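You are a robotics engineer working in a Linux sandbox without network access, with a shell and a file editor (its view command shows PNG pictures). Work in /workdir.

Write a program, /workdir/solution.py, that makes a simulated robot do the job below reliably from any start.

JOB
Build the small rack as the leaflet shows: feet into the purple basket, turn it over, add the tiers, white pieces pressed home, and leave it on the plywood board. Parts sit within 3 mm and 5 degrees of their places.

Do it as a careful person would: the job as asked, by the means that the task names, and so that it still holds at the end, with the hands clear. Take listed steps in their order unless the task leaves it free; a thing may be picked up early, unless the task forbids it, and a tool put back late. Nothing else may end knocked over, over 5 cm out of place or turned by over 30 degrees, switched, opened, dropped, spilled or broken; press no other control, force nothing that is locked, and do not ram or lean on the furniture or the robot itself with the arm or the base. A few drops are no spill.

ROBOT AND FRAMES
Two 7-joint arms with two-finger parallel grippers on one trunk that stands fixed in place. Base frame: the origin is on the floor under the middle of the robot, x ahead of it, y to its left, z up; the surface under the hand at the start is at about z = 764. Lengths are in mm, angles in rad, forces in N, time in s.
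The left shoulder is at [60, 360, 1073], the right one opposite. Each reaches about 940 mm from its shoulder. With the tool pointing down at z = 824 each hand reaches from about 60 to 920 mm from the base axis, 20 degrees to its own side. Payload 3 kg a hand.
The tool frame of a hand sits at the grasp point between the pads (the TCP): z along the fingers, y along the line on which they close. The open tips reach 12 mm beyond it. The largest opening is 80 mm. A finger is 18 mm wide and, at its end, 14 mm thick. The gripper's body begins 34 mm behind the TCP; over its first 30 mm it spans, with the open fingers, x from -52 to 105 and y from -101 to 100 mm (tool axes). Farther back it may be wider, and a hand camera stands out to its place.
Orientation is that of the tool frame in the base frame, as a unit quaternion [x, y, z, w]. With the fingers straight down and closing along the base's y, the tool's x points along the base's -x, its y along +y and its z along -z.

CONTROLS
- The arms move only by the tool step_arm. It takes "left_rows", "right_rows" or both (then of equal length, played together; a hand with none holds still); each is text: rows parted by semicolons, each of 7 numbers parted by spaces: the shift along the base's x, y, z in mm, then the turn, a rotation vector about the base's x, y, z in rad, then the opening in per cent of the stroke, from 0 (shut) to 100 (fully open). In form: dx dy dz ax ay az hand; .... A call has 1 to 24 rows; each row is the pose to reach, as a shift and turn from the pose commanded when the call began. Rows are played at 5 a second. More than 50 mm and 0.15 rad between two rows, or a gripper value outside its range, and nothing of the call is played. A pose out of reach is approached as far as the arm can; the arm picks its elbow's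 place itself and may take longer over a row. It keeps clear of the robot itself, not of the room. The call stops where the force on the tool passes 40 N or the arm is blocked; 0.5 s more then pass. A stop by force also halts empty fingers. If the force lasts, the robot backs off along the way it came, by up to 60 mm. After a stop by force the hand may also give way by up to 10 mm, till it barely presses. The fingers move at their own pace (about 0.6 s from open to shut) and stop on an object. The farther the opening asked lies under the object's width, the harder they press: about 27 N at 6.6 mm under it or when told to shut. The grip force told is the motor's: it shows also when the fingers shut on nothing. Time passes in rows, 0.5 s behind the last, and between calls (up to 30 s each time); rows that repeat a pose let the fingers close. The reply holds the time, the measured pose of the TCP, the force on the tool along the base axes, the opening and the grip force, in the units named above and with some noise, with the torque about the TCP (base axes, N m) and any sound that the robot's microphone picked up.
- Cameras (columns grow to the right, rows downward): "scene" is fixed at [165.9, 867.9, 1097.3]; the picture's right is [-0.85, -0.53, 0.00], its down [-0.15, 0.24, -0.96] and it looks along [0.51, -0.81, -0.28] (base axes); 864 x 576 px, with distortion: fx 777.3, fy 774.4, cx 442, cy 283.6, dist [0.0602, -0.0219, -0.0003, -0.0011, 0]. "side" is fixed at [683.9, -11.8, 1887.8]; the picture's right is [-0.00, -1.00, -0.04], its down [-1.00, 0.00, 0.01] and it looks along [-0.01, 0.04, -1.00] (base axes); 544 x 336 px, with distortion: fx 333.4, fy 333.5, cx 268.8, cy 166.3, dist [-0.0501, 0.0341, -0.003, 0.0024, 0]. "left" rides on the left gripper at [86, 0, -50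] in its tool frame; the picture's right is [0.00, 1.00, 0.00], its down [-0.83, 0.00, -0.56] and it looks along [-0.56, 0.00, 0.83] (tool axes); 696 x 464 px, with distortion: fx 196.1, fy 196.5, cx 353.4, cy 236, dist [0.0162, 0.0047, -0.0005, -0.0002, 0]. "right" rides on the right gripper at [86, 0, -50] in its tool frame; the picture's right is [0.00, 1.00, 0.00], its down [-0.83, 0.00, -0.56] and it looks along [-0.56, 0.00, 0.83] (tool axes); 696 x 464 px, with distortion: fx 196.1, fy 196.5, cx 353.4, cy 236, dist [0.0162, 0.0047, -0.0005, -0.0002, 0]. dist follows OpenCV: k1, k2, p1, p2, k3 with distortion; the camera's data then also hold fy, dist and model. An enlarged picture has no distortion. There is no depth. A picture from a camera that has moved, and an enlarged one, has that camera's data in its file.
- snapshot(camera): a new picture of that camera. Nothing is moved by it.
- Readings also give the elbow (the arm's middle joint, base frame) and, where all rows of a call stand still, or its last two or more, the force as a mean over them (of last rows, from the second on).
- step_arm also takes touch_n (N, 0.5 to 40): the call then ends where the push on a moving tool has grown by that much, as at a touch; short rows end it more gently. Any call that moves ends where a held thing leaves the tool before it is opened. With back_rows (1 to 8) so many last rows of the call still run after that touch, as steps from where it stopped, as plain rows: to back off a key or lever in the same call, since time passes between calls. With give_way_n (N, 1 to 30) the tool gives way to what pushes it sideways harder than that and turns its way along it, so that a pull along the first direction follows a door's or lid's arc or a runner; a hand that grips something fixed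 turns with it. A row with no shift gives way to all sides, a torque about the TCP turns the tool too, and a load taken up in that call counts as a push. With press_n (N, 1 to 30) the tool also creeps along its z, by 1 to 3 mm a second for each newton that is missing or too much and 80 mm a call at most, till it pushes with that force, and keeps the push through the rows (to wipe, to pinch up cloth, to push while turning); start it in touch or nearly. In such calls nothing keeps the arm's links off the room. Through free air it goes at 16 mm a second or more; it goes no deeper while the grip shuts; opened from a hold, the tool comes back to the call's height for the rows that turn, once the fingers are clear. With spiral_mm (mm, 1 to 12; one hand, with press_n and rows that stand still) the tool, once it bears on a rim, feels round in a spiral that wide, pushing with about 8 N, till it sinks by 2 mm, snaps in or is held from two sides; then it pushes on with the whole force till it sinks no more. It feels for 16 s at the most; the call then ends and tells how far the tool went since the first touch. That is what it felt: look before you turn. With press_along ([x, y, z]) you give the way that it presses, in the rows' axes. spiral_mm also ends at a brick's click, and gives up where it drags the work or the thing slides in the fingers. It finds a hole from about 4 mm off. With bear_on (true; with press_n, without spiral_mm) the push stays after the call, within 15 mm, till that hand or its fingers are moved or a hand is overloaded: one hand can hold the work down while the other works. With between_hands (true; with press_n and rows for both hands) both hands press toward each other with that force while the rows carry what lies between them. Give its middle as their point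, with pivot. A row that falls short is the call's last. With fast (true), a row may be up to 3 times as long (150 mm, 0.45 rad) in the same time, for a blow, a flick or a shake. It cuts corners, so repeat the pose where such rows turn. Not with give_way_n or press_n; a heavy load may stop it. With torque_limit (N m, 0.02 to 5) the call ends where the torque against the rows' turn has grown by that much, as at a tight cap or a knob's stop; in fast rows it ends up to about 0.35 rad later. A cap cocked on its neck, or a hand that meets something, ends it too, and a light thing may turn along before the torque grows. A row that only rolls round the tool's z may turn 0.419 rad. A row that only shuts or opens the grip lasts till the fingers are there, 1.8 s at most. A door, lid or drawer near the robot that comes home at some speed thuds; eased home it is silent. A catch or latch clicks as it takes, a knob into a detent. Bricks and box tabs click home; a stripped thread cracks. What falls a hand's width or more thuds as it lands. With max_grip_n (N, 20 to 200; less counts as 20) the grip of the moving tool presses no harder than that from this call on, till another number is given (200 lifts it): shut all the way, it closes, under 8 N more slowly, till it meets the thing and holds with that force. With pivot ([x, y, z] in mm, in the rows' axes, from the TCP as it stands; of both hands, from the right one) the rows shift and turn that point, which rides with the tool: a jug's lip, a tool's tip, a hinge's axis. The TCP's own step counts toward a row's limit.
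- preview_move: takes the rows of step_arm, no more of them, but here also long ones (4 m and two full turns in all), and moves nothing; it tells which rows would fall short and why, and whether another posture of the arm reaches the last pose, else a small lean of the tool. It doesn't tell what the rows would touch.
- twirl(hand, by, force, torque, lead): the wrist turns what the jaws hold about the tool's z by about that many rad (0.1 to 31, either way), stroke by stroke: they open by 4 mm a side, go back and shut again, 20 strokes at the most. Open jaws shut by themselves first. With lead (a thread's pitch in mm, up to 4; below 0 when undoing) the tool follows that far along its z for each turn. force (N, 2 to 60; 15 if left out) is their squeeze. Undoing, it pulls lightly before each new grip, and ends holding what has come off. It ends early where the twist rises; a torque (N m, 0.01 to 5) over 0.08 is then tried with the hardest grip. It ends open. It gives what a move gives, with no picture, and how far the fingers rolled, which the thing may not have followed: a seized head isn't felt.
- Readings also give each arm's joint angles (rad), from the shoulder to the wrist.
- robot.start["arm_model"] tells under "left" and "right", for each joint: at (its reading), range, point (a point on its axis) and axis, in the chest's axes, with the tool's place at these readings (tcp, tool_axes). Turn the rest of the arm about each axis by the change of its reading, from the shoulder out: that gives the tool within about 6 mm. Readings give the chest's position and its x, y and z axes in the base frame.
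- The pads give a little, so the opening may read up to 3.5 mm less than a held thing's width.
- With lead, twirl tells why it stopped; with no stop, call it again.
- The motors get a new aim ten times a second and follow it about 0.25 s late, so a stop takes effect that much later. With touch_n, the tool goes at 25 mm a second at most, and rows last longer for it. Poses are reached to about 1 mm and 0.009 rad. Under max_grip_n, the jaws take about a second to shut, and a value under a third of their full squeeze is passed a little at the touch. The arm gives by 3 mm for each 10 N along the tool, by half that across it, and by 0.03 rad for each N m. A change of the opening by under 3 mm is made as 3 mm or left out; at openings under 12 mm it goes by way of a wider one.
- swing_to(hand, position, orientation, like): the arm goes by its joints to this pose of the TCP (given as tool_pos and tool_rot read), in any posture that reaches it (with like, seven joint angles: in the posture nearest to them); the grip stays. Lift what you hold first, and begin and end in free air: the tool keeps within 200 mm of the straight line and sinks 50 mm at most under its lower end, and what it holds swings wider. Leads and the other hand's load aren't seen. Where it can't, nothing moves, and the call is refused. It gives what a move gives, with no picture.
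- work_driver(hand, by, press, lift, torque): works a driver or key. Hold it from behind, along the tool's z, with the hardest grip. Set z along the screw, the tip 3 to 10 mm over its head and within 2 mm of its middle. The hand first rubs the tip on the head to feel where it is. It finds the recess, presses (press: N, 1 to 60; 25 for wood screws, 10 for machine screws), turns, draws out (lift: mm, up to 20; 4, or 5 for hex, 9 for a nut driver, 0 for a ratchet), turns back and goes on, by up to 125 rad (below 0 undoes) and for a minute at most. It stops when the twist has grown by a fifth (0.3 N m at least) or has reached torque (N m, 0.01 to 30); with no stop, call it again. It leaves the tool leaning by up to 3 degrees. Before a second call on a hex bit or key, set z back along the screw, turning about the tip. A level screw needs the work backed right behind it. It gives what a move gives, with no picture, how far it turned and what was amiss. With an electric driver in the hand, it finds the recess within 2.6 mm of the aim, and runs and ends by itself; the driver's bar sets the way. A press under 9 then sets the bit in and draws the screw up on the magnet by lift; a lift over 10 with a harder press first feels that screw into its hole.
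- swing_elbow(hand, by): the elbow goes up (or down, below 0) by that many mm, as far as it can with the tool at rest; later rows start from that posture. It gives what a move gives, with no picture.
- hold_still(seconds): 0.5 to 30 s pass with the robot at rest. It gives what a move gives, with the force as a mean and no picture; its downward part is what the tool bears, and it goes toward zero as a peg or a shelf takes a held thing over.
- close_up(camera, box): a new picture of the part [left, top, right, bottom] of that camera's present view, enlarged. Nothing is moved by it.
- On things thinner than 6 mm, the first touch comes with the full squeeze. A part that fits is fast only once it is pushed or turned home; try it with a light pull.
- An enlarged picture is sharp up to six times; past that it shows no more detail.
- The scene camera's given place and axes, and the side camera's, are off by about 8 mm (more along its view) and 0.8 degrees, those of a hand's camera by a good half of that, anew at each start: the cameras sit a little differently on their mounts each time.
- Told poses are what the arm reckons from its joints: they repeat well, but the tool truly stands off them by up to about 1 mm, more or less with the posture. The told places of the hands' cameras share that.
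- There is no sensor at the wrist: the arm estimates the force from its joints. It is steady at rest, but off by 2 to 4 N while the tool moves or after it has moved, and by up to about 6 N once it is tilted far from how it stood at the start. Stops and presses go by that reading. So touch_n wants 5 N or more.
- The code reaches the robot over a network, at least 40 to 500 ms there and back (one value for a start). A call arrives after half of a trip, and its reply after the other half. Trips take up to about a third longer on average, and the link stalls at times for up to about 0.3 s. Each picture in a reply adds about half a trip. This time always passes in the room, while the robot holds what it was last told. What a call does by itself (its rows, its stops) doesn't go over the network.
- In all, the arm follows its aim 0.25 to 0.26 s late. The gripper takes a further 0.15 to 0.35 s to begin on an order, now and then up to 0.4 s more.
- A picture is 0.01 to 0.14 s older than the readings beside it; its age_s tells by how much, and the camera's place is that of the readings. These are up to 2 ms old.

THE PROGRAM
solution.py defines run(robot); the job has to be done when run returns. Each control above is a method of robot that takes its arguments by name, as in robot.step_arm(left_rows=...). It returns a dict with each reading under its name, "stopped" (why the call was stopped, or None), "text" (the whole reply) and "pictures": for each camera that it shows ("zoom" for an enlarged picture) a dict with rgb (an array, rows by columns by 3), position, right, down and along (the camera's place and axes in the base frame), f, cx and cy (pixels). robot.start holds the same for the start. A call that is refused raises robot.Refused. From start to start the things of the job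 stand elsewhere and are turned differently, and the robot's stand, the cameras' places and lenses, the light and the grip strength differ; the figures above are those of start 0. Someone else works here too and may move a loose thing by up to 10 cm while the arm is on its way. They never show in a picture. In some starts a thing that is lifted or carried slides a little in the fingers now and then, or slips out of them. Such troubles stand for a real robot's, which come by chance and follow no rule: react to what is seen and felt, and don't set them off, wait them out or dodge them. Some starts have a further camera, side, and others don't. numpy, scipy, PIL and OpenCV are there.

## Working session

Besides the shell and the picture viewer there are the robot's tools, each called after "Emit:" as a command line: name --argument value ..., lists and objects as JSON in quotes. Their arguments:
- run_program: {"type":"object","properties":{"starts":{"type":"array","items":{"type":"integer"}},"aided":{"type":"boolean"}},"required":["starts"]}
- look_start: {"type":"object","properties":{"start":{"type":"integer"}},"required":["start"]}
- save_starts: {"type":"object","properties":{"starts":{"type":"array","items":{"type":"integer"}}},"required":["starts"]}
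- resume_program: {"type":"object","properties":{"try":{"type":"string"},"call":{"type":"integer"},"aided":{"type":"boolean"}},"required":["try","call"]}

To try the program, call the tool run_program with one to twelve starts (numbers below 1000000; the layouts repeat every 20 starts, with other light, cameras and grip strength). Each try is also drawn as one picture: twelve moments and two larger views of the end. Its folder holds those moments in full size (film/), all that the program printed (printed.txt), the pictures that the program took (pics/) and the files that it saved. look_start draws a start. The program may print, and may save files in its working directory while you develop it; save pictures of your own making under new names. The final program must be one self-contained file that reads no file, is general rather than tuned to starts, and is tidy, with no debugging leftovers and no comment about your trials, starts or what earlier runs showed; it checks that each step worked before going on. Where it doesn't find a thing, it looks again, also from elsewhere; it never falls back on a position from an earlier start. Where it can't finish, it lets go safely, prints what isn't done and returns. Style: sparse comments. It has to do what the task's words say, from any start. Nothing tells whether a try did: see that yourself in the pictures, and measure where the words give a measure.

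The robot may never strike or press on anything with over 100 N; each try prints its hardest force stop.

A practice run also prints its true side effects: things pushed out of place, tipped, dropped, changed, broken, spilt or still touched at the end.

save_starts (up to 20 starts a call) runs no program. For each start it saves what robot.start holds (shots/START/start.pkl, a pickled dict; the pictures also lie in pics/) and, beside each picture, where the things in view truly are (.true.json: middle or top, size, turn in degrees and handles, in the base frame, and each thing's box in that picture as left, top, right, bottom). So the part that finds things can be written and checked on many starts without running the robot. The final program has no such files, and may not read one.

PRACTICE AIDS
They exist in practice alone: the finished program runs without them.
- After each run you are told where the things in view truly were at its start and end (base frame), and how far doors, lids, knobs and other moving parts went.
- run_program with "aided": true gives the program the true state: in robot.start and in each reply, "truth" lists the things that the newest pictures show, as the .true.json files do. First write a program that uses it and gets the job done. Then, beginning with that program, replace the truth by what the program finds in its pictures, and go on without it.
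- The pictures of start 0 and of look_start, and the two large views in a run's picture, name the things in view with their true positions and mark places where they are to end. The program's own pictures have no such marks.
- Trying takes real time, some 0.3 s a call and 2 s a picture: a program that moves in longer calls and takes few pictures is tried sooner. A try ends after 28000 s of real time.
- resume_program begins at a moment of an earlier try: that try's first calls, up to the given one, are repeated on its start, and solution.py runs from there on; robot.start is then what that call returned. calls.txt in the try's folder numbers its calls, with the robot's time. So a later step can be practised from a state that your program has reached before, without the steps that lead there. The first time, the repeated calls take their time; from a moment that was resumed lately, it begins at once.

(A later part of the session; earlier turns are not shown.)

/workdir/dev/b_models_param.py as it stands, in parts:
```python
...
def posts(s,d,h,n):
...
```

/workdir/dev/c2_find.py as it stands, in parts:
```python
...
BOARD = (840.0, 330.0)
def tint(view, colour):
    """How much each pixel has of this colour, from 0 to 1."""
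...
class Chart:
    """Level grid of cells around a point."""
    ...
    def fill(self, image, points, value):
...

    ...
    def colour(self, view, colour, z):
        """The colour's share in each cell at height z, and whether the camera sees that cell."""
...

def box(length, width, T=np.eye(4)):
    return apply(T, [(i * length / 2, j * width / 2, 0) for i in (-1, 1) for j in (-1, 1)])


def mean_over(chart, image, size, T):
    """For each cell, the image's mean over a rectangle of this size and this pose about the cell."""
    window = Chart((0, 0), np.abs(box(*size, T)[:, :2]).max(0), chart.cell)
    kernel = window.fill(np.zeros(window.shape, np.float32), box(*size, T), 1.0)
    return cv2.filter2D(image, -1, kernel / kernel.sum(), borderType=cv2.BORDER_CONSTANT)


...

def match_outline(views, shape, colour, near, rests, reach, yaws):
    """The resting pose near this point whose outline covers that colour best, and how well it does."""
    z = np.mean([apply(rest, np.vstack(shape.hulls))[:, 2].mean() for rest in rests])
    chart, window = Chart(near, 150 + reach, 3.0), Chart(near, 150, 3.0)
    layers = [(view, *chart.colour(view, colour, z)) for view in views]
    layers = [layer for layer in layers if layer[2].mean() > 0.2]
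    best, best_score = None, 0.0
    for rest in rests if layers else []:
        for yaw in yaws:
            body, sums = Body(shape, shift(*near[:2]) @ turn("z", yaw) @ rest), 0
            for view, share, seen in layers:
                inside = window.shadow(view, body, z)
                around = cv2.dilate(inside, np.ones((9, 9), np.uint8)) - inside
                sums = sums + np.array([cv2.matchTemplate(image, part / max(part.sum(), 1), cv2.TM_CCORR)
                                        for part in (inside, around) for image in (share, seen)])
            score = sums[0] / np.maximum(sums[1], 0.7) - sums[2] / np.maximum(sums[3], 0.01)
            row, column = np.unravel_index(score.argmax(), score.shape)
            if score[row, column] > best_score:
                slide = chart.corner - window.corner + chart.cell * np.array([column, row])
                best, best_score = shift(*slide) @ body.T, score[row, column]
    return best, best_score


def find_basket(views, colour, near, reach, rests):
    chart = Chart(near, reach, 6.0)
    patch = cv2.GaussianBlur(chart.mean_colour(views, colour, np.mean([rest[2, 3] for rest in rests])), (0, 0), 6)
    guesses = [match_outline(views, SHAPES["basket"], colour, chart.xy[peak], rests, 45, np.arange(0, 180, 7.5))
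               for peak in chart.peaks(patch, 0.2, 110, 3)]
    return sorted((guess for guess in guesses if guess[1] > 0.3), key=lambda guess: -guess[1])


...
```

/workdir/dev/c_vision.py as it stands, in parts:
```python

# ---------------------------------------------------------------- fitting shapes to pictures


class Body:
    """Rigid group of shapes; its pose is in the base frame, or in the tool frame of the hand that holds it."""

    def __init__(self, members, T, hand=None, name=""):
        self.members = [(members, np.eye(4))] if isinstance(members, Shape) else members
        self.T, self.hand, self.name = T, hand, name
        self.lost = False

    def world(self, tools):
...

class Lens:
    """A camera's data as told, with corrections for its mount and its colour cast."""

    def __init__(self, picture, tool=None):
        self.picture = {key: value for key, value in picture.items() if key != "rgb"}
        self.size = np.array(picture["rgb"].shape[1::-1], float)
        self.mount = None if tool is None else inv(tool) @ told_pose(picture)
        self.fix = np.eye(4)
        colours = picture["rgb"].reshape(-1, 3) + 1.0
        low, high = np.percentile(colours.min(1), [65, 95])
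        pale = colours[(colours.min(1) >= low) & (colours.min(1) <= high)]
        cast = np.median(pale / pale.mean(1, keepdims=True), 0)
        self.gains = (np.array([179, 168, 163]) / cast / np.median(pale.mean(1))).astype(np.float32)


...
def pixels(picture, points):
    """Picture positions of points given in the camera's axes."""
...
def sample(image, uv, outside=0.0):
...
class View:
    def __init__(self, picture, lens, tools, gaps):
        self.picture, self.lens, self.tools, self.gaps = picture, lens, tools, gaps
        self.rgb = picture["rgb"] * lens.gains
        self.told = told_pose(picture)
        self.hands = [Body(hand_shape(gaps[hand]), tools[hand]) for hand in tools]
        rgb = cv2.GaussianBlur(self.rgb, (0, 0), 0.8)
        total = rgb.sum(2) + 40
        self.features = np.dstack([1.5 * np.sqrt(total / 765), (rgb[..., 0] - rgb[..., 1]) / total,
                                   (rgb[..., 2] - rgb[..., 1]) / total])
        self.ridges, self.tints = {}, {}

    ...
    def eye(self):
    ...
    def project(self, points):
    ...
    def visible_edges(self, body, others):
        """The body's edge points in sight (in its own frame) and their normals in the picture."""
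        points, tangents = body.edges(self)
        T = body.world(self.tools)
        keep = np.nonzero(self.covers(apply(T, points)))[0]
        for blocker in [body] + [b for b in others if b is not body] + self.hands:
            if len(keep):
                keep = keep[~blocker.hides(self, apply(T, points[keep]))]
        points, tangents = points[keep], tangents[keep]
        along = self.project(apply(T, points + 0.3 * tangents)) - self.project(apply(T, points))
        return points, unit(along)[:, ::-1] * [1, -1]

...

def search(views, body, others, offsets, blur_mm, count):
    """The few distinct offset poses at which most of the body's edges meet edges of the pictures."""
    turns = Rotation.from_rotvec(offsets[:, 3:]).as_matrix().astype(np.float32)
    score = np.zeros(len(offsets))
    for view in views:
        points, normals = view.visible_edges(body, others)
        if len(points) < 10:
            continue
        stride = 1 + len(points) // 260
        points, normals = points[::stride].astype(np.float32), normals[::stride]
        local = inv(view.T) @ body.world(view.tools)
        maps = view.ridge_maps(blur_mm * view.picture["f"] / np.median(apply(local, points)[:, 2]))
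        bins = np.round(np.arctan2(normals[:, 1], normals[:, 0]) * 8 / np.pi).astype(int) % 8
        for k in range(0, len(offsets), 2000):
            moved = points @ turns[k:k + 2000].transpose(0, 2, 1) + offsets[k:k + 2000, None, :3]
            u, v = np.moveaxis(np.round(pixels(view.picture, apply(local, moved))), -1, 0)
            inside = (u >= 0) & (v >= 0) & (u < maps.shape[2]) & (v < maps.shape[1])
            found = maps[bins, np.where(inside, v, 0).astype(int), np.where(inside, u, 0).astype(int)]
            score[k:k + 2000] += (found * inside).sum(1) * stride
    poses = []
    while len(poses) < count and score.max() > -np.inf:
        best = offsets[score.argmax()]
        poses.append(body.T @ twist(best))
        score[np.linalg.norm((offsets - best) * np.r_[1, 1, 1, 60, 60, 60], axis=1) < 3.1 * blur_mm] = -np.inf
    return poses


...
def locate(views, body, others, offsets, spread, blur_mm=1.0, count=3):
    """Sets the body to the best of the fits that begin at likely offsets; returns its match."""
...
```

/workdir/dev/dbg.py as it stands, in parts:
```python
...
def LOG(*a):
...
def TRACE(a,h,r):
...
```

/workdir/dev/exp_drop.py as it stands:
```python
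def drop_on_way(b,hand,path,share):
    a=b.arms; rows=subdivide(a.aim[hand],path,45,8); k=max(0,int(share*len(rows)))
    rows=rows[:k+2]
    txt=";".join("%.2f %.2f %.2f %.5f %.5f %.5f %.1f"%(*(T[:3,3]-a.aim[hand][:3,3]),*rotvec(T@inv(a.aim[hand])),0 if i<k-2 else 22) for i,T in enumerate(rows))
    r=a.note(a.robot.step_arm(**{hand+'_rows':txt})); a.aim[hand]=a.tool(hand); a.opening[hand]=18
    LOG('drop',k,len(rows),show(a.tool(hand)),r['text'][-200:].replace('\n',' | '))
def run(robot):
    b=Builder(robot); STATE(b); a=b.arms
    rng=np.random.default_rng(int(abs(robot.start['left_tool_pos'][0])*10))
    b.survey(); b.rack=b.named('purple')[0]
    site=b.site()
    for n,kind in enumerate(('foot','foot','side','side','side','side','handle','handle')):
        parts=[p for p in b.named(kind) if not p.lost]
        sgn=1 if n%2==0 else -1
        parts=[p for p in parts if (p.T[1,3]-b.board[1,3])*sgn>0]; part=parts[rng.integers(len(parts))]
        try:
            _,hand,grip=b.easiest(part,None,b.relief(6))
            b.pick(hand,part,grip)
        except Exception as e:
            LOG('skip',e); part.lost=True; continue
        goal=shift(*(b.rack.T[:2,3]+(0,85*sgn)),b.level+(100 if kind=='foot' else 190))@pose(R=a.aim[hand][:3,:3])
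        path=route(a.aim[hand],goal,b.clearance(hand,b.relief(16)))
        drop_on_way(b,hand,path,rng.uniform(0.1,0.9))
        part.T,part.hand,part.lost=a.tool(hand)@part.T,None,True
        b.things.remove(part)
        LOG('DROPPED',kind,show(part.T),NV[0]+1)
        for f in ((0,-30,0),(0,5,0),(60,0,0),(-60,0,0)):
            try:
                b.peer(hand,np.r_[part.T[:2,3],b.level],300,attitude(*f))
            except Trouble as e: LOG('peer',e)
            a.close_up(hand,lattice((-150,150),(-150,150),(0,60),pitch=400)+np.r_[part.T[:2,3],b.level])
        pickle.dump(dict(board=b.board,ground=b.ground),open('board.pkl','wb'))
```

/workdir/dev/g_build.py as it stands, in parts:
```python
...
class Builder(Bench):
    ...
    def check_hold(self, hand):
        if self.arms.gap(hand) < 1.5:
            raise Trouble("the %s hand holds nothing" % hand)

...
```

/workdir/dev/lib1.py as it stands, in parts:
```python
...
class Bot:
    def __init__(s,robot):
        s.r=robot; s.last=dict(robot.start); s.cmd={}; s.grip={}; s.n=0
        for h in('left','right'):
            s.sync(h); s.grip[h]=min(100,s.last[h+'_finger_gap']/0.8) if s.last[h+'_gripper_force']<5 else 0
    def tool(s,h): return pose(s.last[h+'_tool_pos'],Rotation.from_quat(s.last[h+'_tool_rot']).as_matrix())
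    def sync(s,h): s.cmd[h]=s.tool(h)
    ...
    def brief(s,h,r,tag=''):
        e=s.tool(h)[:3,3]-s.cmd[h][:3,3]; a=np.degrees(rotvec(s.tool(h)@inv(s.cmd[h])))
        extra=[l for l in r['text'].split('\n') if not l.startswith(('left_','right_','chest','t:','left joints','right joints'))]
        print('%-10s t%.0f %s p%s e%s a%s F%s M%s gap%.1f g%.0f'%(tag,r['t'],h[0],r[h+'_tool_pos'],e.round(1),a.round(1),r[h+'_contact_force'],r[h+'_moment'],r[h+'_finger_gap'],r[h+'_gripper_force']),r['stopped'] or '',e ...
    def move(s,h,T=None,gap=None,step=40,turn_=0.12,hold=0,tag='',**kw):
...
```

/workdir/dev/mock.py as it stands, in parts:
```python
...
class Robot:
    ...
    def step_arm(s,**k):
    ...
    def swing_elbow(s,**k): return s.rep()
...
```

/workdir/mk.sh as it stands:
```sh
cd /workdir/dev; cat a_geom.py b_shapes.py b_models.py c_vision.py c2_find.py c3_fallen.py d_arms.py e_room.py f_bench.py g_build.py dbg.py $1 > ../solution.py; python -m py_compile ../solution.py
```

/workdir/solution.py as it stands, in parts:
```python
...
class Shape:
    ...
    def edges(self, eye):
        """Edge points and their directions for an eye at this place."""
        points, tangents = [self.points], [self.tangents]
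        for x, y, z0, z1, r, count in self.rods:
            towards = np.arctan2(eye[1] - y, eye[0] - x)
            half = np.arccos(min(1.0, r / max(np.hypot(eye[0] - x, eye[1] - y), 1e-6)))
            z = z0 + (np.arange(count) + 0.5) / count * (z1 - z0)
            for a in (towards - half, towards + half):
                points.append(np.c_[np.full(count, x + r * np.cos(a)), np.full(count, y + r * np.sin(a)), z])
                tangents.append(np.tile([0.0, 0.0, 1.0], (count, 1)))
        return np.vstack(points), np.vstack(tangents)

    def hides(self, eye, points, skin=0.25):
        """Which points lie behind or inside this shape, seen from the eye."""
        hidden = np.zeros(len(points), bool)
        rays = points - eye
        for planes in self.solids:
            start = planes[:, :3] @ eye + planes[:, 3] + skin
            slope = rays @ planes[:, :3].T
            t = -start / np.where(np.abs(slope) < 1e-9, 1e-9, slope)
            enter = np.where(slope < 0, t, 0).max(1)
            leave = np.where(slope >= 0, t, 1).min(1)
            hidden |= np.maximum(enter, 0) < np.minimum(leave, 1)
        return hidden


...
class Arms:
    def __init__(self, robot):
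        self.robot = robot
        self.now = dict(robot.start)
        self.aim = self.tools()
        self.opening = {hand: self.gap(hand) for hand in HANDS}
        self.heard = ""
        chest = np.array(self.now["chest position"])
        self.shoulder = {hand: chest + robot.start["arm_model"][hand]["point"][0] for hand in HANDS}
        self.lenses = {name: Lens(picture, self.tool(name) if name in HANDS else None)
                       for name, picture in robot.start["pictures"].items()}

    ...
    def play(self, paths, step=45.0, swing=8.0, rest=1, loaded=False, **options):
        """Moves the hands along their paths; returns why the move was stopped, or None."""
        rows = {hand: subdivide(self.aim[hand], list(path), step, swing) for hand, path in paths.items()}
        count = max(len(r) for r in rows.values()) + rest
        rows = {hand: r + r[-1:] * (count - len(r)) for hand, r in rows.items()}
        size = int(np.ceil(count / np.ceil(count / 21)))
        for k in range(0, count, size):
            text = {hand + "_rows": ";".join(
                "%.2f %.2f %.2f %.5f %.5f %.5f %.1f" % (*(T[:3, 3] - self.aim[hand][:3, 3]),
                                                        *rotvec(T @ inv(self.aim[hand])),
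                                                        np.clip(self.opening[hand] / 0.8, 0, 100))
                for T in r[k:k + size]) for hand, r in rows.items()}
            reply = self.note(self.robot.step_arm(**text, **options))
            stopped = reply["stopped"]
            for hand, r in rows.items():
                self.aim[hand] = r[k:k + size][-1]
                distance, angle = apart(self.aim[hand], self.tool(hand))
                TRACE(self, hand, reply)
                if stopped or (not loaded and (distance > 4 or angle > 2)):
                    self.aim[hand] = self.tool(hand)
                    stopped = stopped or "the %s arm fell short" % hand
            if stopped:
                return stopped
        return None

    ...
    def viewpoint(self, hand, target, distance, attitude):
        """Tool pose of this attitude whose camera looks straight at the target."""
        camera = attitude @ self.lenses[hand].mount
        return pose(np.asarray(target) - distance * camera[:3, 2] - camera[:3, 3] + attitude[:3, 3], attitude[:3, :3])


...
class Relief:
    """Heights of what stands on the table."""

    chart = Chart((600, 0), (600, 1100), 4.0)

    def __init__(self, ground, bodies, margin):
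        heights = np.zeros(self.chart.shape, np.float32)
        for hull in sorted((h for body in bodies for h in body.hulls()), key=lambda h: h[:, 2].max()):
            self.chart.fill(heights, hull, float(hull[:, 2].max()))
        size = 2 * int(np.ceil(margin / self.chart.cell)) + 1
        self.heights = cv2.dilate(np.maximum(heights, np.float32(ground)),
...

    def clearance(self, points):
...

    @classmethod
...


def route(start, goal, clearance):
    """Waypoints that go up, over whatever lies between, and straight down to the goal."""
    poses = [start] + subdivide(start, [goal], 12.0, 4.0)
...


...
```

```bash
cd /workdir; awk '/^hang/{f=1} f{print} /^set down/{if(f)exit}' runs/012_start26/log.txt | cut -c1-175; grep -A7 'PICK left purple' runs/012_start26/log.txt | cut -c1-175 | head -3
```

```text
hang 1.0 [539.0 128.0 1122.0 | 0.0 0.0 -90.0] [559.0 118.0 844.0 | 90.0 0.0 0.0]
      #99 t161 l p[ 540.  128. 1123.] e[ 0.7 -0.1  0.6] a[0.2 0.3 0.3] F[-4.  1. -0.] gap5.1 st394 q[-0.3 -0.   0.4  2.3  1.6  1.5 -0.8] 
      #100 t165 r p[ 464.  -52. 1037.] e[ 0.7 -0.  -0.2] a[-0.5 -0.2 -0.1] F[-1.  0. -1.] gap40.0 st309 q[ 0.6 -0.  -0.2  2.6  2.   1.3  0.5] 
held purple [-1.5 -0.3 1.3 | -0.1 -1.9 -0.3] 0.92 v036_right
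      #102 t167 r p[ 478.   34. 1041.] e[-0.3  0.   0.3] a[ 0.2 -0.2  0. ] F[-1. -0. -0.] gap40.0 st363 q[ 0.6  0.1 -0.1  2.4  2.1  1.2  0.5] 
held purple [-0.1 0.2 0.2 | 0.0 0.0 0.0] 0.93 v037_right
      #104 t170 r p[ 484.   74. 1038.] e[ 0.5 -0.5 -0.1] a[-0.3  0.1  0.1] F[ 0.  1. -1.] gap40.0 st391 q[ 0.7  0.1 -0.1  2.4  2.2  1.1  0.5] 
      #105 t172 r p[ 484.   73. 1038.] e[ 0.2 -0.6 -0.3] a[-0.3  0.1  0.1] F[-2.  1. -1.] gap9.0 st391 q[ 0.7  0.1 -0.1  2.4  2.2  1.1  0.5] 
      #106 t173 l p[ 540.  128. 1122.] e[ 0.9  0.1 -0.1] a[-0.1 -0.1  0.4] F[-3.  1. -0.] gap29.9 st394 q[-0.3 -0.   0.4  2.3  1.6  1.5 -0.8] 
      #107 t175 l p[ 539.  218. 1122.] e[ 0.2 -0.2 -0. ] a[-0.2 -0.1  0.6] F[-1. -2.  0.] gap29.9 st397 q[-0.4  0.   0.3  2.3  1.5  1.7 -0.8] 
      #108 t178 l p[ 380.  529. 1172.] e[ 0.4 -0.1  0.3] a[-0.2 -0.3  0.1] F[ 1. -1. -1.] gap29.9 st410 q[-0.8 -0.7  0.3  2.4  0.2  1.4 -0.6] 
      #110 t183 r p[504. 118. 887.] e[0.2 0.5 0.3] a[-0.3  0.1  0.1] F[ 1. -1. -0.] gap9.0 st546 q[ 1.6  0.7 -0.8  1.9  0.6  0.7  2.1] 
held purple [0.8 1.1 -0.2 | -0.1 0.4 -0.5] 0.91 v038_right
      #112 t185 r p[503. 118. 844.] e[ 0.7 -0.2  0. ] a[-0.2  0.4  0.1] F[-1. -0. -0.] gap9.0 st546 q[ 1.7  0.9 -0.9  1.8  0.8  0.7  2. ] 
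      #113 t187 r p[503. 119. 836.] e[0.6 0.4 4.8] a[0.4 0.1 0.1] F[-1. -2.  0.] gap9.0 st545 q[ 1.6  0.9 -0.9  1.8  0.8  0.7  2. ] EXTRA ["stopped in row 7 (right hand): the 
set down stopped in row 7 (right hand): the force on the tool changed by as much as was asked; the commanded pose now lies on the row's line, as far along as the tool got [559
PICK left purple [656.2 73.4 832.0 | 0.3 0.0 -0.3] 574.01 147.4
      #92 t150 l p[657.  74. 874.] e[0.4 0.2 0.2] a[-0.  -0.4  0.1] F[-1. -1.  0.] gap23.7 st572 q[ 0.3  0.6  0.2  1.8 -0.2  0.8  0.6] 
confirm purple [655.3 158.3 771.3 | 90.4 -0.1 -179.9] 0.84 v035_left
```

```bash
cd /workdir && rm -rf dev_v1 && cp -r dev dev_v1 && cd dev && mkdir -p old && mv b_models_param.py exp2.py exp3.py g_main.py lib0.py lib1.py measure0.py measure1.py test1.py exp_drop.py old/ && cat > a_geom.py <<'E'
"""Builds the three-tier rack: parts are found by fitting their edges to the hand cameras' pictures."""

from collections import Counter, namedtuple
from functools import cached_property
from itertools import product

import cv2
import numpy as np
from scipy.ndimage import gaussian_filter
from scipy.optimize import least_squares, linear_sum_assignment
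from scipy.spatial import ConvexHull, cKDTree
from scipy.spatial.transform import Rotation

# ---------------------------------------------------------------- poses

EX, EY, EZ = np.eye(3)


def pose(p=(0, 0, 0), R=None):
    T = np.eye(4)
    T[:3, 3] = p
    if R is not None:
        T[:3, :3] = R
    return T


def shift(x=0.0, y=0.0, z=0.0):
    return pose((x, y, z))


def turn(axis, degrees):
    i, j = {"x": (1, 2), "y": (2, 0), "z": (0, 1)}[axis]
    T, angle = np.eye(4), np.radians(degrees)
    T[i, i], T[i, j], T[j, i], T[j, j] = np.cos(angle), -np.sin(angle), np.sin(angle), np.cos(angle)
    return T


DOWN, HALF_TURN = turn("y", 180), turn("z", 180)


def attitude(yaw=0.0, tilt=0.0, roll=0.0):
    """The tool pointing down, tilted forward, rolled sideways and turned about the vertical."""
    return turn("z", yaw) @ turn("x", roll) @ turn("y", -tilt) @ DOWN


def inv(T):
    return pose(-T[:3, :3].T @ T[:3, 3], T[:3, :3].T)


def apply(T, points):
    return np.asarray(points, float) @ T[:3, :3].T + T[:3, 3]


def rotvec(T):
    return Rotation.from_matrix(T[:3, :3]).as_rotvec()


def twist(v):
    return pose(v[:3], Rotation.from_rotvec(v[3:]).as_matrix())


def untwist(T):
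    return np.r_[T[:3, 3], rotvec(T)]


def unit(v):
    return v / np.maximum(np.linalg.norm(v, axis=-1, keepdims=True), 1e-9)


def heading(T):
    return np.degrees(np.arctan2(T[1, 0], T[0, 0]))


def lean(T):
    return np.degrees(np.arccos(np.clip(T[2, 2], -1, 1)))


def is_level(T, degrees):
    return abs(lean(T) - 90) > 90 - degrees


def levelled(T):
    return pose(T[:3, 3]) @ turn("z", heading(T)) @ turn("x", 180 * (T[2, 2] < 0))


def apart(A, B):
    cosine = ((A[:3, :3] * B[:3, :3]).sum() - 1) / 2
    return np.linalg.norm(A[:3, 3] - B[:3, 3]), np.degrees(np.arccos(np.clip(cosine, -1, 1)))


def alike(A, B, distance, angle):
    """Whether two poses of a part differ by less than this, a half turn aside."""
    return any(np.less(apart(T, B), (distance, angle)).all() for T in (A, A @ HALF_TURN))


def blend(A, B, share):
    R = Rotation.from_rotvec(share * rotvec(B @ inv(A))).as_matrix() @ A[:3, :3]
    return pose(A[:3, 3] + share * (B[:3, 3] - A[:3, 3]), R)


def subdivide(start, path, step, swing):
    rows = []
    for A, B in zip([start] + path, path):
        distance, angle = apart(A, B)
        count = max(1, int(np.ceil(distance / step)), int(np.ceil(angle / swing)))
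        rows += [blend(A, B, (k + 1) / count) for k in range(count)]
    return rows


def lattice(*spans, pitch=20.0):
    axes = [np.linspace(low, high, int(np.ceil((high - low) / pitch)) + 1) for low, high in spans]
    return np.stack(np.meshgrid(*axes), -1).reshape(-1, 3)


def box(length, width, T=np.eye(4)):
    return apply(T, [(i * length / 2, j * width / 2, 0) for i in (-1, 1) for j in (-1, 1)])
E
cat > b_shapes.py <<'E'


# ---------------------------------------------------------------- the parts' shapes


def faces(corners):
    return np.unique(ConvexHull(corners).equations.round(5), axis=0)


def within(planes, points, skin=0.0):
    return (points @ planes[:, :3].T + planes[:, 3]).max(1) < skin


class Shape:
    """Edges to look for, the convex solids that may hide them, and the ways to grip them."""

    def __init__(self, colour=None):
        self.colour = colour
        self.points, self.tangents = np.zeros((0, 3)), np.zeros((0, 3))
        self.rods, self.solids, self.hulls, self.windows, self.grips = [], [], [], [], []
        self.cavity = None

    def add(self, points, tangents):
        self.points = np.vstack([self.points, points])
        self.tangents = np.vstack([self.tangents, unit(np.broadcast_to(tangents, points.shape))])

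    def line(self, a, b, count):
        a, b = np.array(a, float), np.array(b, float)
        self.add(a + np.outer((np.arange(count) + 0.5) / count, b - a), b - a)

    def outline(self, corners, counts):
        for a, b, count in zip(corners, np.roll(corners, -1, 0), counts):
            self.line(a, b, count)

    def oval(self, centre, u, v, count, span=(0, 360)):
        a = np.radians(span[0] + (np.arange(count) + 0.5) / count * (span[1] - span[0]))
        c, s = np.cos(a)[:, None], np.sin(a)[:, None]
        self.add(np.array(centre) + c * u + s * v, c * v - s * u)

    def ring(self, x, y, z, r, count=16):
        self.oval((x, y, z), r * EX, r * EY, count)

    def solid(self, corners):
        corners = np.array(corners, float)
        self.solids.append(faces(corners))
        self.hulls.append(corners[ConvexHull(corners).vertices])

    def block(self, xs, ys, zs):
        self.solid(list(product(xs, ys, zs)))

    def rod(self, x, y, z0, z1, r, count):
        a = np.arange(12) * np.pi / 6
        self.solid([(x + r * np.cos(t), y + r * np.sin(t), z) for t in a for z in (z0, z1)])
        self.rods.append((x, y, z0, z1, r, count))

    def grip(self, point, closing, approach, depth, width, cost, tilts=(0,), seats=False):
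        """Grips on one spot, both ways round and tilted about the line on which the fingers close."""
        frame = pose(point, np.array([np.cross(closing, approach), closing, approach]).T)
        for yaw, tilt in product((0, 180), tilts):
            T = frame @ turn("z", yaw) @ turn("y", -tilt) @ shift(z=depth - 0.1 * abs(tilt))
            self.grips.append(Grip(T, width, cost + 0.6 * abs(tilt), seats))

    def edges(self, eye):
        """Edge points and their directions for an eye at this place."""
        points, tangents = [self.points], [self.tangents]
        for x, y, z0, z1, r, count in self.rods:
            towards = np.arctan2(eye[1] - y, eye[0] - x)
            half = np.arccos(min(1.0, r / max(np.hypot(eye[0] - x, eye[1] - y), 1e-6)))
            z = z0 + (np.arange(count) + 0.5) / count * (z1 - z0)
            for a in (towards - half, towards + half):
                points.append(np.c_[np.full(count, x + r * np.cos(a)), np.full(count, y + r * np.sin(a)), z])
                tangents.append(np.tile(EZ, (count, 1)))
        return np.vstack(points), np.vstack(tangents)

    @cached_property
    def cavity_faces(self):
        return faces(self.cavity)

    def solid_only(self, flags, points, skin):
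        return flags if self.cavity is None else flags & ~within(self.cavity_faces, points, -skin)

    def contains(self, points, skin=0.0):
        return self.solid_only(np.any([within(planes, points, skin) for planes in self.solids], 0), points, skin)

    def hides(self, eye, points, skin=0.25):
        """Which points lie behind or inside this shape, seen from the eye."""
        hidden = np.zeros(len(points), bool)
        rays = points - eye
        for planes in self.solids:
            start = planes[:, :3] @ eye + planes[:, 3] + skin
            slope = rays @ planes[:, :3].T
            t = -start / np.where(np.abs(slope) < 1e-9, 1e-9, slope)
            enter = np.where(slope < 0, t, 0).max(1)
            leave = np.where(slope >= 0, t, 1).min(1)
            hidden |= np.maximum(enter, 0) < np.minimum(leave, 1)
        return self.solid_only(hidden, points, 1.0)

    @cached_property
    def cloud(self):
        """Points spread through the shape."""
        corners = np.vstack(self.hulls)
        points = lattice(*zip(corners.min(0), corners.max(0)), pitch=3)
        return np.vstack([points[self.contains(points, 0.5)], corners, self.points])
E
cat > b_models.py <<'E'


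Grip = namedtuple("Grip", "T width cost seats")

COLOURS = ("purple", "pink", "blue")
SOCKET_X, SOCKET_Y = 85.0, 52.0
BOSS, TUB, PEG = 27.0, 46.0, 11.0
POST = {"foot": 45.0, "side": 75.0, "handle": 22.0}
RAIL = {"foot": 34.0, "side": 72.0, "handle": 44.0}
RAIL_GRIP_DEPTH = {"foot": 0.0, "side": 3.5, "handle": 5.0}


def octagon(a, b, cut, z):
    return np.array([(a, b - cut, z), (a - cut, b, z), (cut - a, b, z), (-a, b - cut, z),
                     (-a, cut - b, z), (cut - a, -b, z), (a - cut, -b, z), (a, cut - b, z)], float)


def basket_shape(colour):
    """Origin in the middle of the rim's top, x along the basket, z out of it."""
    s = Shape(colour)
    for i in (-1, 1):
        for j in (-1, 1):
            x, y = i * SOCKET_X, j * SOCKET_Y
            s.rod(x, y, -BOSS, 0, 9.35, 5)
            s.ring(x, y, 0, 6.6)
            s.ring(x, y, -BOSS, 5.65, 12)
            s.ring(x, y, 0.3 - BOSS, 9.3)
            outward = np.degrees(np.arctan2(j, i))
            s.oval((x, y, -0.4), 9.35 * EX, 9.35 * EY, 8, (outward - 70, outward + 70))
        for z in (-1.6, -10.0):
            s.line((-76, 61.55 * i, z), (76, 61.55 * i, z), 22)
            s.line((94.55 * i, -43, z), (94.55 * i, 43, z), 14)
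    mouth, floor = octagon(77.9, 53.9, 16.8, 0), octagon(72.2, 48.05, 14.5, -TUB)
    s.outline(mouth, [3, 18, 3, 12] * 2)
    s.outline(floor, [3, 18, 3, 12] * 2)
    s.solid(np.vstack([octagon(80, 56, 17, -0.01), floor]))
    s.solid(np.vstack([octagon(94.5, 61.5, 8, -1.6), octagon(94.5, 61.5, 8, -10), octagon(91.5, 58.5, 8, 0)]))
    s.cavity = np.vstack([mouth + 2 * EZ, octagon(70.2, 46, 14, 2 - TUB)])
    add_basket_grips(s)
    return s


def add_basket_grips(s):
    cosine, sine = np.cos(np.radians(9)), np.sin(np.radians(9))
    for out, along, rim, floor, width, cost in ((EY, EX, 55.5, 48, 16, 0), (EX, EY, 84, 76, 26, 25)):
        for way in (out, -out):
            for offset in (0, -30, 30) if cost == 0 else (0,):
                s.grip(rim * way + offset * along - 8 * EZ, cosine * way - sine * EZ, -sine * way - cosine * EZ, 0,
                       width, cost + 0.5 * abs(offset), (-20, 0, 20), seats=True)
            s.grip(floor * way - TUB / 2 * EZ, EZ, -way, 0, TUB, 20, (-20, 0, 20))
    for i, j in product((-1, 1), repeat=2):
        s.grip((i * SOCKET_X, j * SOCKET_Y, -BOSS), unit(i * EX - j * EY), EZ, 2, 19, 25)


def piece_shape(kind):
    """Origin midway between the shoulders of the lower pegs, x along the piece, z up its posts."""
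    s = Shape("white")
    post, rail = POST[kind], RAIL[kind]
    add_piece_grips(s, kind)
    for x in (-SOCKET_Y, SOCKET_Y):
        s.rod(x, 0, 0, post, 7.55, int(post / 5))
        s.ring(x, 0, 0.6, 7.55)
        s.ring(x, 0, post - 0.6, 7.55)
        s.rod(x, 0, -7, 0, 4.4, 3)
        s.ring(x, 0, 0.2 - PEG, 2.9, 8)
        if kind == "side":
            s.rod(x, 0, post, post + 7, 4.4, 3)
            s.ring(x, 0, post + PEG - 0.2, 2.9, 8)
    if kind == "handle":
        arch = [(51.2 * np.cos(a), 17.2 + 26.8 * np.sin(a)) for a in np.linspace(0, np.pi, 13)]
        s.solid([(x, y, z) for x, z in arch + [(-45, 3.9), (45, 3.9)] for y in (-3.05, 3.05)])
        s.windows = [(0, 22, 12), (-16, 21, 9), (16, 21, 9)]
        for y in (-3.05, 3.05):
            s.oval((0, y, 17.2), 51.2 * EX, 26.8 * EZ, 24, (18, 162))
            s.oval((0, y, 15.7), 29.4 * EX, 16.2 * EZ, 12, (20, 160))
            s.line((-43, y, 3.9), (43, y, 3.9), 16)
            s.line((-24, y, 15.1), (24, y, 15.1), 8)
        return s
    s.block((-45, 45), (-1.25, 1.25), (3.3, rail))
    s.block((-45, 45), (-3, 3), (rail - (7 if kind == "side" else 4), rail))
    s.block((-45, 45), (-3, 3), (3.3, 5.8))
    s.windows = [(x, 18.1, 10.4) for x in (-29, 0, 29)]
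    if kind == "side":
        s.windows = [(0, 36.1, 24.8)] + [(x, z, 7.4) for x in (-35, 35) for z in (19, 53)]
    for j in (-1, 1):
        s.line((-43, 3 * j, rail), (43, 3 * j, rail), 16)
        s.line((-43, 3 * j, 3.3), (43, 3 * j, 3.3), 16)
        for x, z, r in s.windows:
            s.oval((x, 1.25 * j, z), r * EX, r * EZ, 4 * int(r / 4.9))
    return s


def add_piece_grips(s, kind):
    post, rail, depth = POST[kind], RAIL[kind], RAIL_GRIP_DEPTH[kind]
    for x in (0, -14, 14):
        s.grip((x, 0, rail), EY, -EZ, depth, 6, 0.8 * abs(x), (-28, -14, 0, 7, 14, 21, 28, 40), seats=True)
        s.grip((1.5 * x, 0, 3.3), EY, EZ, 2, 6, 10, (-25, 0, 25))
    for face in (EY, -EY):
        for x in (0, -14, 14) if kind == "handle" else (0, -28, 28):
            s.grip((x, 0, (rail + 3.3) / 2), EZ, face, -6.5, rail - 3.3, 0, (-15, 0, 15, 30))
    stubs = [(-10.3, -1, 9)] + {"foot": [(post, 1, 15)], "side": [(post + 10.3, 1, 9)], "handle": []}[kind]
    for x in (-SOCKET_Y, SOCKET_Y):
        s.grip((x, 0, post / 2), EY, -np.sign(x) * EX, 0, 15, 15, (-40, -20, 0, 20, 40))
        for z, outward, width in stubs:
            for face in (EY, -EY):
                s.grip((x, 0, z), EX, face, -6.5, width, 15, (-15, 0, 15))
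            s.grip((x, 0, z - 9 * outward), EX, -outward * EZ, -12, width, 20, (-15, 0, 15))


def hand_shape(gap):
    s = Shape()
    for j in (-1, 1):
        inner = j * max(gap / 2 - 0.3, 0)
        s.block((-10.5, 10.5), (inner, inner + j * 15.5), (-14, 13.5))
        s.solid([(x, inner + j * y, z) for x in (-12, 12) for y, z in ((1, -10), (16, -6), (1, -36), (30, -36))])
    s.block((-33, 33), (-103, 103), (-130, -33))
    return s


SHAPES = {**{colour: basket_shape(colour) for colour in COLOURS}, **{kind: piece_shape(kind) for kind in POST}}


class Body:
    """Rigid group of shapes; its pose is in the base frame, or in the tool frame of the hand that holds it."""

    def __init__(self, name, T, members=None):
        self.name, self.T = name, T
        self.members = members or [(SHAPES[name], np.eye(4))]
        self.hand = None
        self.lost = self.fallen = self.snapped = False
        self.failures = Counter()

    def world(self, tools=None):
        return self.T if self.hand is None else tools[self.hand] @ self.T

    def hides(self, view, points):
        T, hidden = self.world(view.tools), np.zeros(len(points), bool)
        for shape, place in self.members:
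            back = inv(T @ place)
            hidden |= shape.hides(apply(back, view.eye), apply(back, points))
        return hidden

    def contains(self, points):
        return np.any([shape.contains(apply(inv(self.T @ place), points)) for shape, place in self.members], 0)

    def edges(self, view):
        T, points, tangents = self.world(view.tools), [], []
        for shape, place in self.members:
            p, t = shape.edges(apply(inv(T @ place), view.eye))
            points.append(apply(place, p))
            tangents.append(t @ place[:3, :3].T)
        return np.vstack(points), np.vstack(tangents)

    def hulls(self, tools=None, colour=None):
        T = self.world(tools)
        return [apply(T @ place, hull) for shape, place in self.members for hull in shape.hulls
                if colour in (None, shape.colour)]

    def corners(self, tools=None):
        return np.vstack(self.hulls(tools))

    def bounds(self):
        """Lowest and highest corner of the body's box, in its own frame."""
        corners = np.vstack([apply(place, hull) for shape, place in self.members for hull in shape.hulls])
        return np.array([corners.min(0), corners.max(0)])

    def middle(self, tools=None):
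        return apply(self.world(tools), self.bounds().mean(0))

    def cloud(self):
        return np.vstack([apply(self.T @ place, shape.cloud) for shape, place in self.members])

    def grips(self):
        return [grip._replace(T=place @ grip.T, seats=grip.seats and k == 0)
                for k, (shape, place) in enumerate(self.members) for grip in shape.grips]
E
python - <<'E'
s=open('c_vision.py').read()
a=s.index('class Body:'); b=s.index('class Lens:')
s=s[:a]+s[b:]
s=s.replace("self.hands = [Body(hand_shape(gaps[hand]), tools[hand]) for hand in tools]","self.hands = [Body(hand, tools[hand], [(hand_shape(gaps[hand]), np.eye(4))]) for hand in tools]")
s=s.replace("self.picture, self.lens, self.tools, self.gaps = picture, lens, tools, gaps","self.picture, self.lens, self.tools = picture, lens, tools")
s=s.replace('''        for blocker in [body] + [b for b in others if b is not body] + self.hands:''','''        for blocker in [body] + [b for b in others if b is not body and not b.lost] + self.hands:''')
s=s.replace('''def search(views''','''def scatter(count, mm, degrees):
    """Pose offsets spread at random over all six axes."""
    return np.random.default_rng(0).normal(size=(count, 6)) * np.repeat([mm, np.radians(degrees)], 3)


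def search(views''')
open('c_vision.py','w').write(s)
s=open('c2_find.py').read()
a=s.index('def box('); b=s.index('def mean_over')
s=s[:a]+s[b:]
s=s.replace("def match_outline(views, shape, colour, near, rests, reach, yaws):","def match_outline(views, colour, near, rests, reach, yaws):")
s=s.replace("np.vstack(shape.hulls))[:, 2]","np.vstack(SHAPES[colour].hulls))[:, 2]")
s=s.replace("Body(shape, shift(*near[:2])","Body(colour, shift(*near[:2])")
s=s.replace('match_outline(views, SHAPES["basket"], colour,','match_outline(views, colour,')
open('c2_find.py','w').write(s)
E
cat > c3_fallen.py <<'E'


# ---------------------------------------------------------------- finding things in any attitude

FREE = (5, 5, 5, 5, 5, 5)


def silhouette(view, hulls):
    image = np.zeros(view.rgb.shape[:2], np.uint8)
    for hull in hulls:
        ahead = hull[apply(inv(view.T), hull)[:, 2] > 5]
        if len(ahead) > 2:
            cv2.fillConvexPoly(image, cv2.convexHull(np.clip(view.project(ahead), -9e3, 9e3).astype(np.int32)), 1)
    return cv2.dilate(image, np.ones((5, 5), np.uint8)) > 0


def evidence(view, colour, known, board):
    """For each pixel, how much it speaks for (1) or against (-1) a further thing of this colour."""
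    share = tint(view, colour)
    hiding = silhouette(view, [hull for body in known for hull in body.hulls(view.tools)])
    explained = silhouette(view, [hull for body in known for hull in body.hulls(view.tools, colour)])
    if colour == "white":
        tiles = lattice(*[(30 - size / 2, size / 2 - 30) for size in BOARD], (0, 0), pitch=60)
        explained |= ~hiding & ~silhouette(view, [box(56, 56, board @ pose(p)) for p in tiles])
    votes = share * np.where(explained, 0.2, 1) - (1 - share) * np.where(hiding, 0.4, 1)
    return np.float32(votes * ~silhouette(view, [hull for hand in view.hands for hull in hand.hulls()]))


class Volume:
    """How much each small cube around a spot looks, from all sides, like part of an unknown thing."""

    cell = 4.0

    def __init__(self, views, colour, known, board, near, reach):
        self.low = np.r_[near[:2] - reach, board[2, 3] - 12]
        size = np.ceil(np.array([2 * reach, 2 * reach, 360]) / self.cell).astype(int)
        self.votes = np.zeros(size, np.float32)
        floor = self.low + self.cell * np.moveaxis(np.indices((size[0], size[1], 1)), 0, -1)[:, :, 0]
        for view in views:
            image = evidence(view, colour, known, board)
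            for k in range(size[2]):
                self.votes[:, :, k] += sample(image, view.project(floor + k * self.cell * EZ)) / len(views)
        self.votes[:, :, 0] = -1

    def mean_at(self, votes, points, centres, turns):
        at = points @ turns.as_matrix().transpose(0, 2, 1) + centres[:, None]
        index = np.clip(np.round((at - self.low) / self.cell).astype(int), 0, np.subtract(votes.shape, 1))
        return votes[tuple(np.moveaxis(index, -1, 0))].mean(1)

    def likely_poses(self, shape, count):
        """Distinct poses in which the shape fills the likely cubes best, by hill climbing from random ones."""
        rng, points = np.random.default_rng(0), shape.cloud
        for x, z, r in shape.windows:
            points = points[np.hypot(points[:, 0] - x, points[:, 2] - z) > r + 1]
        middle = points.mean(0)
        points = rng.choice(points, 160) - middle
        soft = gaussian_filter(self.votes, 1.3)
        weights = np.float64(gaussian_filter(np.maximum(self.votes, 0) ** 2, 5)).ravel() ** 3 + 1e-30
        seeds = rng.choice(len(weights), 30000, p=weights / weights.sum())
        centres = self.low + self.cell * np.c_[np.unravel_index(seeds, soft.shape)]
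        turns = Rotation.from_quat(rng.normal(size=(len(seeds), 4)))
        scores = np.concatenate([self.mean_at(soft, points, centres[k:k + 5000], turns[k:k + 5000])
                                 for k in range(0, len(seeds), 5000)])
        best = np.argsort(-scores)[:200]
        for stride in np.geomspace(9, 1, 20):
            steps = rng.normal(size=(len(best), 24, 6)) * stride * np.repeat([1, 0.025], 3)
            steps[:, 0] = 0
            steps, parents = steps.reshape(-1, 6), best.repeat(24)
            centres, turns = centres[parents] + steps[:, :3], Rotation.from_rotvec(steps[:, 3:]) * turns[parents]
            scores = self.mean_at(soft if stride > 4 else self.votes, points, centres, turns)
            best = scores.reshape(-1, 24).argmax(1) + 24 * np.arange(len(best))
        poses = []
        for k in best[np.argsort(-scores[best])]:
            T = pose(centres[k], turns[k].as_matrix()) @ shift(*-middle)
            if len(poses) < count and scores[k] > 0 and not any(alike(T, other, 14, 18) for other in poses):
                poses.append(T)
        return poses


def find_anyhow(views, thing, known, board, near, reach):
    """The match and pose of the best sighting of a thing that may lie in any way near this point."""
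    def settled(T):
        trial = Body(thing.name, T, thing.members)
        trial.T = search(views, trial, known, scatter(6000, 5, 5), 3.0, 1)[0]
        share = locate(views, trial, known, scatter(3000, 2.5, 2.5), FREE, 1.5, 1)
        points = trial.cloud()[::7]
        buried = np.any([body.contains(points) for body in known if not body.hand] + [points[:, 2] < board[2, 3] - 12], 0)
        return share * (buried.mean() < 0.15), trial.T

    shape, place = ([member for member in thing.members if member[0].colour != "white"] or thing.members)[-1]
    volume = Volume(views, shape.colour, known, board, near, reach)
    trials = [(0.0, thing.T)] + [settled(T @ inv(place)) for T in volume.likely_poses(shape, 10)]
    LOG("  trials", thing.name, np.round([trial[0] for trial in trials[1:]], 2))
    middle = shift(z=np.vstack(shape.hulls)[:, 2].mean())
    for _, T in sorted(trials, key=lambda trial: -trial[0])[:2]:
        trials += [settled(T), settled(T @ place @ middle @ turn("x", 180) @ inv(place @ middle))]
    return max(trials, key=lambda trial: trial[0])
E
cat > d_arms.py <<'E'


# ---------------------------------------------------------------- arms and cameras

HANDS = ("left", "right")
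SIDE = {"left": 1, "right": -1}
OTHER = {"left": "right", "right": "left"}
UPPER_ARM, FOREARM, WRIST_OFFSET, TOOL_LENGTH, REACH = 326.0, 393.0, 88.0, 207.0, 703.0
SHORT = "fell short"


class Trouble(Exception):
    pass


class Arms:
    def __init__(self, robot):
        self.robot = robot
        self.now = dict(robot.start)
        self.aim = self.tools()
        self.opening = {hand: self.gap(hand) for hand in HANDS}
        self.gripping = set()
        self.heard = ""
        chest = np.array(self.now["chest position"])
        self.shoulder = {hand: chest + robot.start["arm_model"][hand]["point"][0] for hand in HANDS}
        self.lenses = {name: Lens(picture, self.tool(name) if name in HANDS else None)
                       for name, picture in robot.start["pictures"].items()}

    def tool(self, hand):
        return pose(self.now[hand + "_tool_pos"], Rotation.from_quat(self.now[hand + "_tool_rot"]).as_matrix())

    def tools(self):
        return {hand: self.tool(hand) for hand in HANDS}

    def gap(self, hand):
        return self.now[hand + "_finger_gap"]

    def force(self, hand):
        return np.array(self.now[hand + "_contact_force"])

    def wrist(self, hand, T):
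        hub = T[:3, 3] - TOOL_LENGTH * T[:3, 2]
        back = self.shoulder[hand] - hub
        return hub + WRIST_OFFSET * unit(back - (back @ T[:3, 2]) * T[:3, 2])

    def stretch(self, hand, T):
        return np.linalg.norm(self.wrist(hand, T) - self.shoulder[hand])

    def forearm(self, hand, T):
        """Where wrist and elbow are for this tool pose, with the elbow up."""
        wrist = self.wrist(hand, T)
        span = min(np.linalg.norm(self.shoulder[hand] - wrist), UPPER_ARM + FOREARM - 1)
        along = unit(self.shoulder[hand] - wrist)
        ahead = (span ** 2 + FOREARM ** 2 - UPPER_ARM ** 2) / (2 * span)
        return wrist, wrist + ahead * along + np.sqrt(max(FOREARM ** 2 - ahead ** 2, 0)) * unit(EZ - along[2] * along)

    def wrist_angles(self, hand, T):
        """Rough roll, bend and twist of the wrist at this tool pose, in degrees."""
        wrist, elbow = self.forearm(hand, T)
        away = wrist - self.shoulder[hand]
        pitch = min(np.degrees(np.arcsin(np.clip((elbow[2] - wrist[2]) / FOREARM, -1, 1))) + 12, 50)
        R = turn("y", -90 - pitch) @ turn("z", -np.degrees(np.arctan2(away[1], away[0]))) @ T
        return np.degrees([np.arctan2(R[1, 2], R[0, 2]), np.arccos(np.clip(R[2, 2], -1, 1)),
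                           -SIDE[hand] * np.arctan2(R[2, 1], -R[2, 0])])

    def strain(self, hand, T):
        """How awkward this tool pose is for the arm; infinite where it can't be taken."""
        stretch, (roll, bend, twisted) = self.stretch(hand, T), self.wrist_angles(hand, T)
        if not (230 < stretch < REACH and abs(roll) < 130 and bend < 150 and -165 < twisted < 105):
            return np.inf
        return (stretch / 20 + max(0.0, stretch - 660) ** 2 / 50 + max(0.0, 340 - stretch) ** 2 / 400
                + (twisted / 30) ** 2 + (roll / 45) ** 2 + max(0.0, 25 - bend) / 2)

    def note(self, reply):
        self.now.update({key: value for key, value in reply.items() if key != "pictures"})
        self.heard += " ".join(line for line in reply["text"].split("\n") if line.startswith("heard"))
        return reply

    def row(self, hand, T):
        offset = np.r_[T[:3, 3] - self.aim[hand][:3, 3], rotvec(T @ inv(self.aim[hand]))]
        return "%.2f %.2f %.2f %.5f %.5f %.5f %.1f" % (*offset, np.clip(self.opening[hand] / 0.8, 0, 100))

    def play(self, hand, *path, step=45.0, swing=8.0, rest=1, pushing=False, **options):
        """Moves the hand along the path; returns why the move was stopped, or None."""
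        rows = subdivide(self.aim[hand], list(path), step, swing) + [path[-1]] * rest
        size = int(np.ceil(len(rows) / np.ceil(len(rows) / 21)))
        for k in range(0, len(rows), size):
            text = ";".join(self.row(hand, T) for T in rows[k:k + size])
            stopped = self.note(self.robot.step_arm(**{hand + "_rows": text}, **options))["stopped"]
            self.aim[hand] = rows[k:k + size][-1]
            TRACE(self, hand)
            if not (stopped or pushing or np.less(apart(self.aim[hand], self.tool(hand)), (4, 2)).all()):
                stopped = "the %s arm %s" % (hand, SHORT)
            if stopped:
                self.aim[hand] = self.tool(hand)
            self.check_grips()
            if stopped:
                return stopped
        return None

    def move(self, hand, *path, **options):
        stopped = self.play(hand, *path, **options)
        if stopped:
            raise Trouble(stopped)

    def check_grips(self):
        for hand in HANDS:
            if hand in self.gripping and self.gap(hand) < 1.5:
                self.gripping.remove(hand)
                raise Trouble("the %s hand holds nothing" % hand)

    def jaws(self, hand, opening):
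        self.gripping.discard(hand)
        self.opening[hand] = opening
        self.play(hand, self.aim[hand], pushing=True, rest=2)

    def grip(self, hand):
        self.jaws(hand, 0)
        self.gripping.add(hand)
        self.check_grips()

    def raise_elbow(self, hand):
        self.note(self.robot.swing_elbow(hand=hand, by=200))
        self.aim[hand] = self.tool(hand)

    def view_of(self, camera, picture):
        return View(picture, self.lenses[camera], self.tools(), {hand: self.gap(hand) for hand in HANDS})

    def snapshot(self, camera):
        return self.view_of(camera, self.robot.snapshot(camera=camera)["pictures"][camera])

    def close_up(self, hand, points, most=4.0):
        """An enlarged picture that takes in these points, as far as the hand's camera sees them."""
        lens = self.lenses[hand]
        uv = np.clip(pixels(lens.picture, apply(inv(self.tool(hand) @ lens.mount @ lens.fix), points)), 0, lens.size)
        part = 1.15 * ((uv.max(0) - uv.min(0)) / lens.size).max()
        if part > 0.9:
            return self.snapshot(hand)
        half = lens.size / 2 * max(part, 1 / most)
        middle = np.clip((uv.max(0) + uv.min(0)) / 2, half, lens.size - half)
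        frame = [round(float(v), 1) for v in np.r_[middle - half, middle + half]]
        return self.view_of(hand, self.robot.close_up(camera=hand, box=frame)["pictures"]["zoom"])

    def viewpoint(self, hand, target, distance, facing):
        """Tool pose of this attitude whose camera looks straight at the target."""
        camera = facing @ self.lenses[hand].mount
        return pose(np.asarray(target) - distance * camera[:3, 2] - camera[:3, 3]) @ facing
E
cat > e_room.py <<'E'


# ---------------------------------------------------------------- keeping clear

HEADROOM = 20.0
HOUSING = [((-32, 32), (-102, 102), (-110, -34)), ((-56, -32), (-20, 20), (-85, -46)),
           ((74, 113), (-20, 20), (-84, -49)), ((32, 74), (-6, 6), (-98, -70)), ((-50, 50), (-50, 50), (-270, -110))]
HOUSING_POINTS = np.vstack([lattice(*spans, pitch=22) for spans in HOUSING])
ARM_GIRTH = 65 * unit(lattice(*[(-1, 1)] * 3, pitch=1))


def finger_boxes(opening):
    return [((-half, half), sorted((j * opening / 2, j * (opening / 2 + thick))), zs)
            for j in (-1, 1) for half, thick, zs in ((9, 14, (-10, 12)), (10, 21, (-22, -10)), (11, 28, (-34, -22)))]


def hand_points(opening):
    return np.vstack([HOUSING_POINTS] + [lattice(*spans, pitch=10) for spans in finger_boxes(opening)])


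def in_the_way(points, opening, finger_margin, housing_margin):
    """Whether the hand meets any of these points, given in its frame, as it comes in along its fingers."""
    x, y, z = points[(points[:, 2] < 12 + finger_margin) & (np.abs(points[:, :2]).max(1) < 125)].T
    for boxes, margin in ((finger_boxes(opening), finger_margin), (HOUSING, housing_margin)):
        for xs, ys, zs in boxes:
            if ((x > xs[0] - margin) & (x < xs[1] + margin) & (y > ys[0] - margin) & (y < ys[1] + margin)
                    & (z < zs[1] + margin)).any():
                return True
    return False


def roof(need):
    """The lowest concave curve over these values, and the indices of its corners."""
    hull = [0]
    for k in range(1, len(need)):
        while len(hull) > 1 and ((need[hull[-1]] - need[hull[-2]]) * (k - hull[-2])
                                 <= (need[k] - need[hull[-2]]) * (hull[-1] - hull[-2])):
            hull.pop()
        hull.append(k)
    return np.interp(np.arange(len(need)), hull, need[hull]), hull


class Relief:
    """Heights of what stands on the table."""

    chart = Chart((600, 0), (600, 1100), 4.0)

    def __init__(self, ground, bodies, margin):
        heights = np.zeros(self.chart.shape, np.float32)
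        for hull in sorted((h for body in bodies for h in body.hulls()), key=lambda h: h[:, 2].max()):
            self.chart.fill(heights, hull, float(hull[:, 2].max()))
        size = 2 * int(np.ceil(margin / self.chart.cell)) + 1
        self.heights = cv2.dilate(np.maximum(heights, np.float32(ground)),
                                  cv2.getStructuringElement(cv2.MORPH_ELLIPSE, (size, size)))

    def clearance(self, points):
        cells = np.clip(np.round(self.chart.cells(points)), 0, np.subtract(self.chart.shape[::-1], 1)).astype(int)
        return (points[:, 2] - self.heights[cells[:, 1], cells[:, 0]]).min()

    @classmethod
    def ground(cls, board, pieces=()):
        """The board with the pieces' stands; it rises behind and beside the board, where other things may be."""
        outside, stands = np.ones(cls.chart.shape, np.uint8), np.zeros(cls.chart.shape, np.float32)
        framed = np.add(BOARD, 30)
        cls.chart.fill(outside, np.vstack([box(*framed, board), box(*framed, shift(x=-800) @ board)]), 0)
        for piece in pieces:
            cls.chart.fill(stands, box(142, 44, piece.T), piece.T[2, 3])
        slope = np.minimum(1.4 * cls.chart.cell * cv2.distanceTransform(outside, cv2.DIST_L2, 3), 280)
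        return np.maximum(board[2, 3] + slope, cv2.morphologyEx(stands, cv2.MORPH_CLOSE, np.ones((9, 9), np.uint8)))


def route(start, goal, clearance):
    """Waypoints that go up, over whatever lies between, and straight down to the goal."""
    poses = [start] + subdivide(start, [goal], 12.0, 4.0)
    lift, corners = roof(np.array([max(0.0, HEADROOM - clearance(T)) for T in poses]))
    path = [shift(z=lift[k]) @ poses[k] for k in corners]
    return path[0 if lift[0] else 1:] + ([goal] if lift[-1] else [])
E
```

```text
(no output)
```

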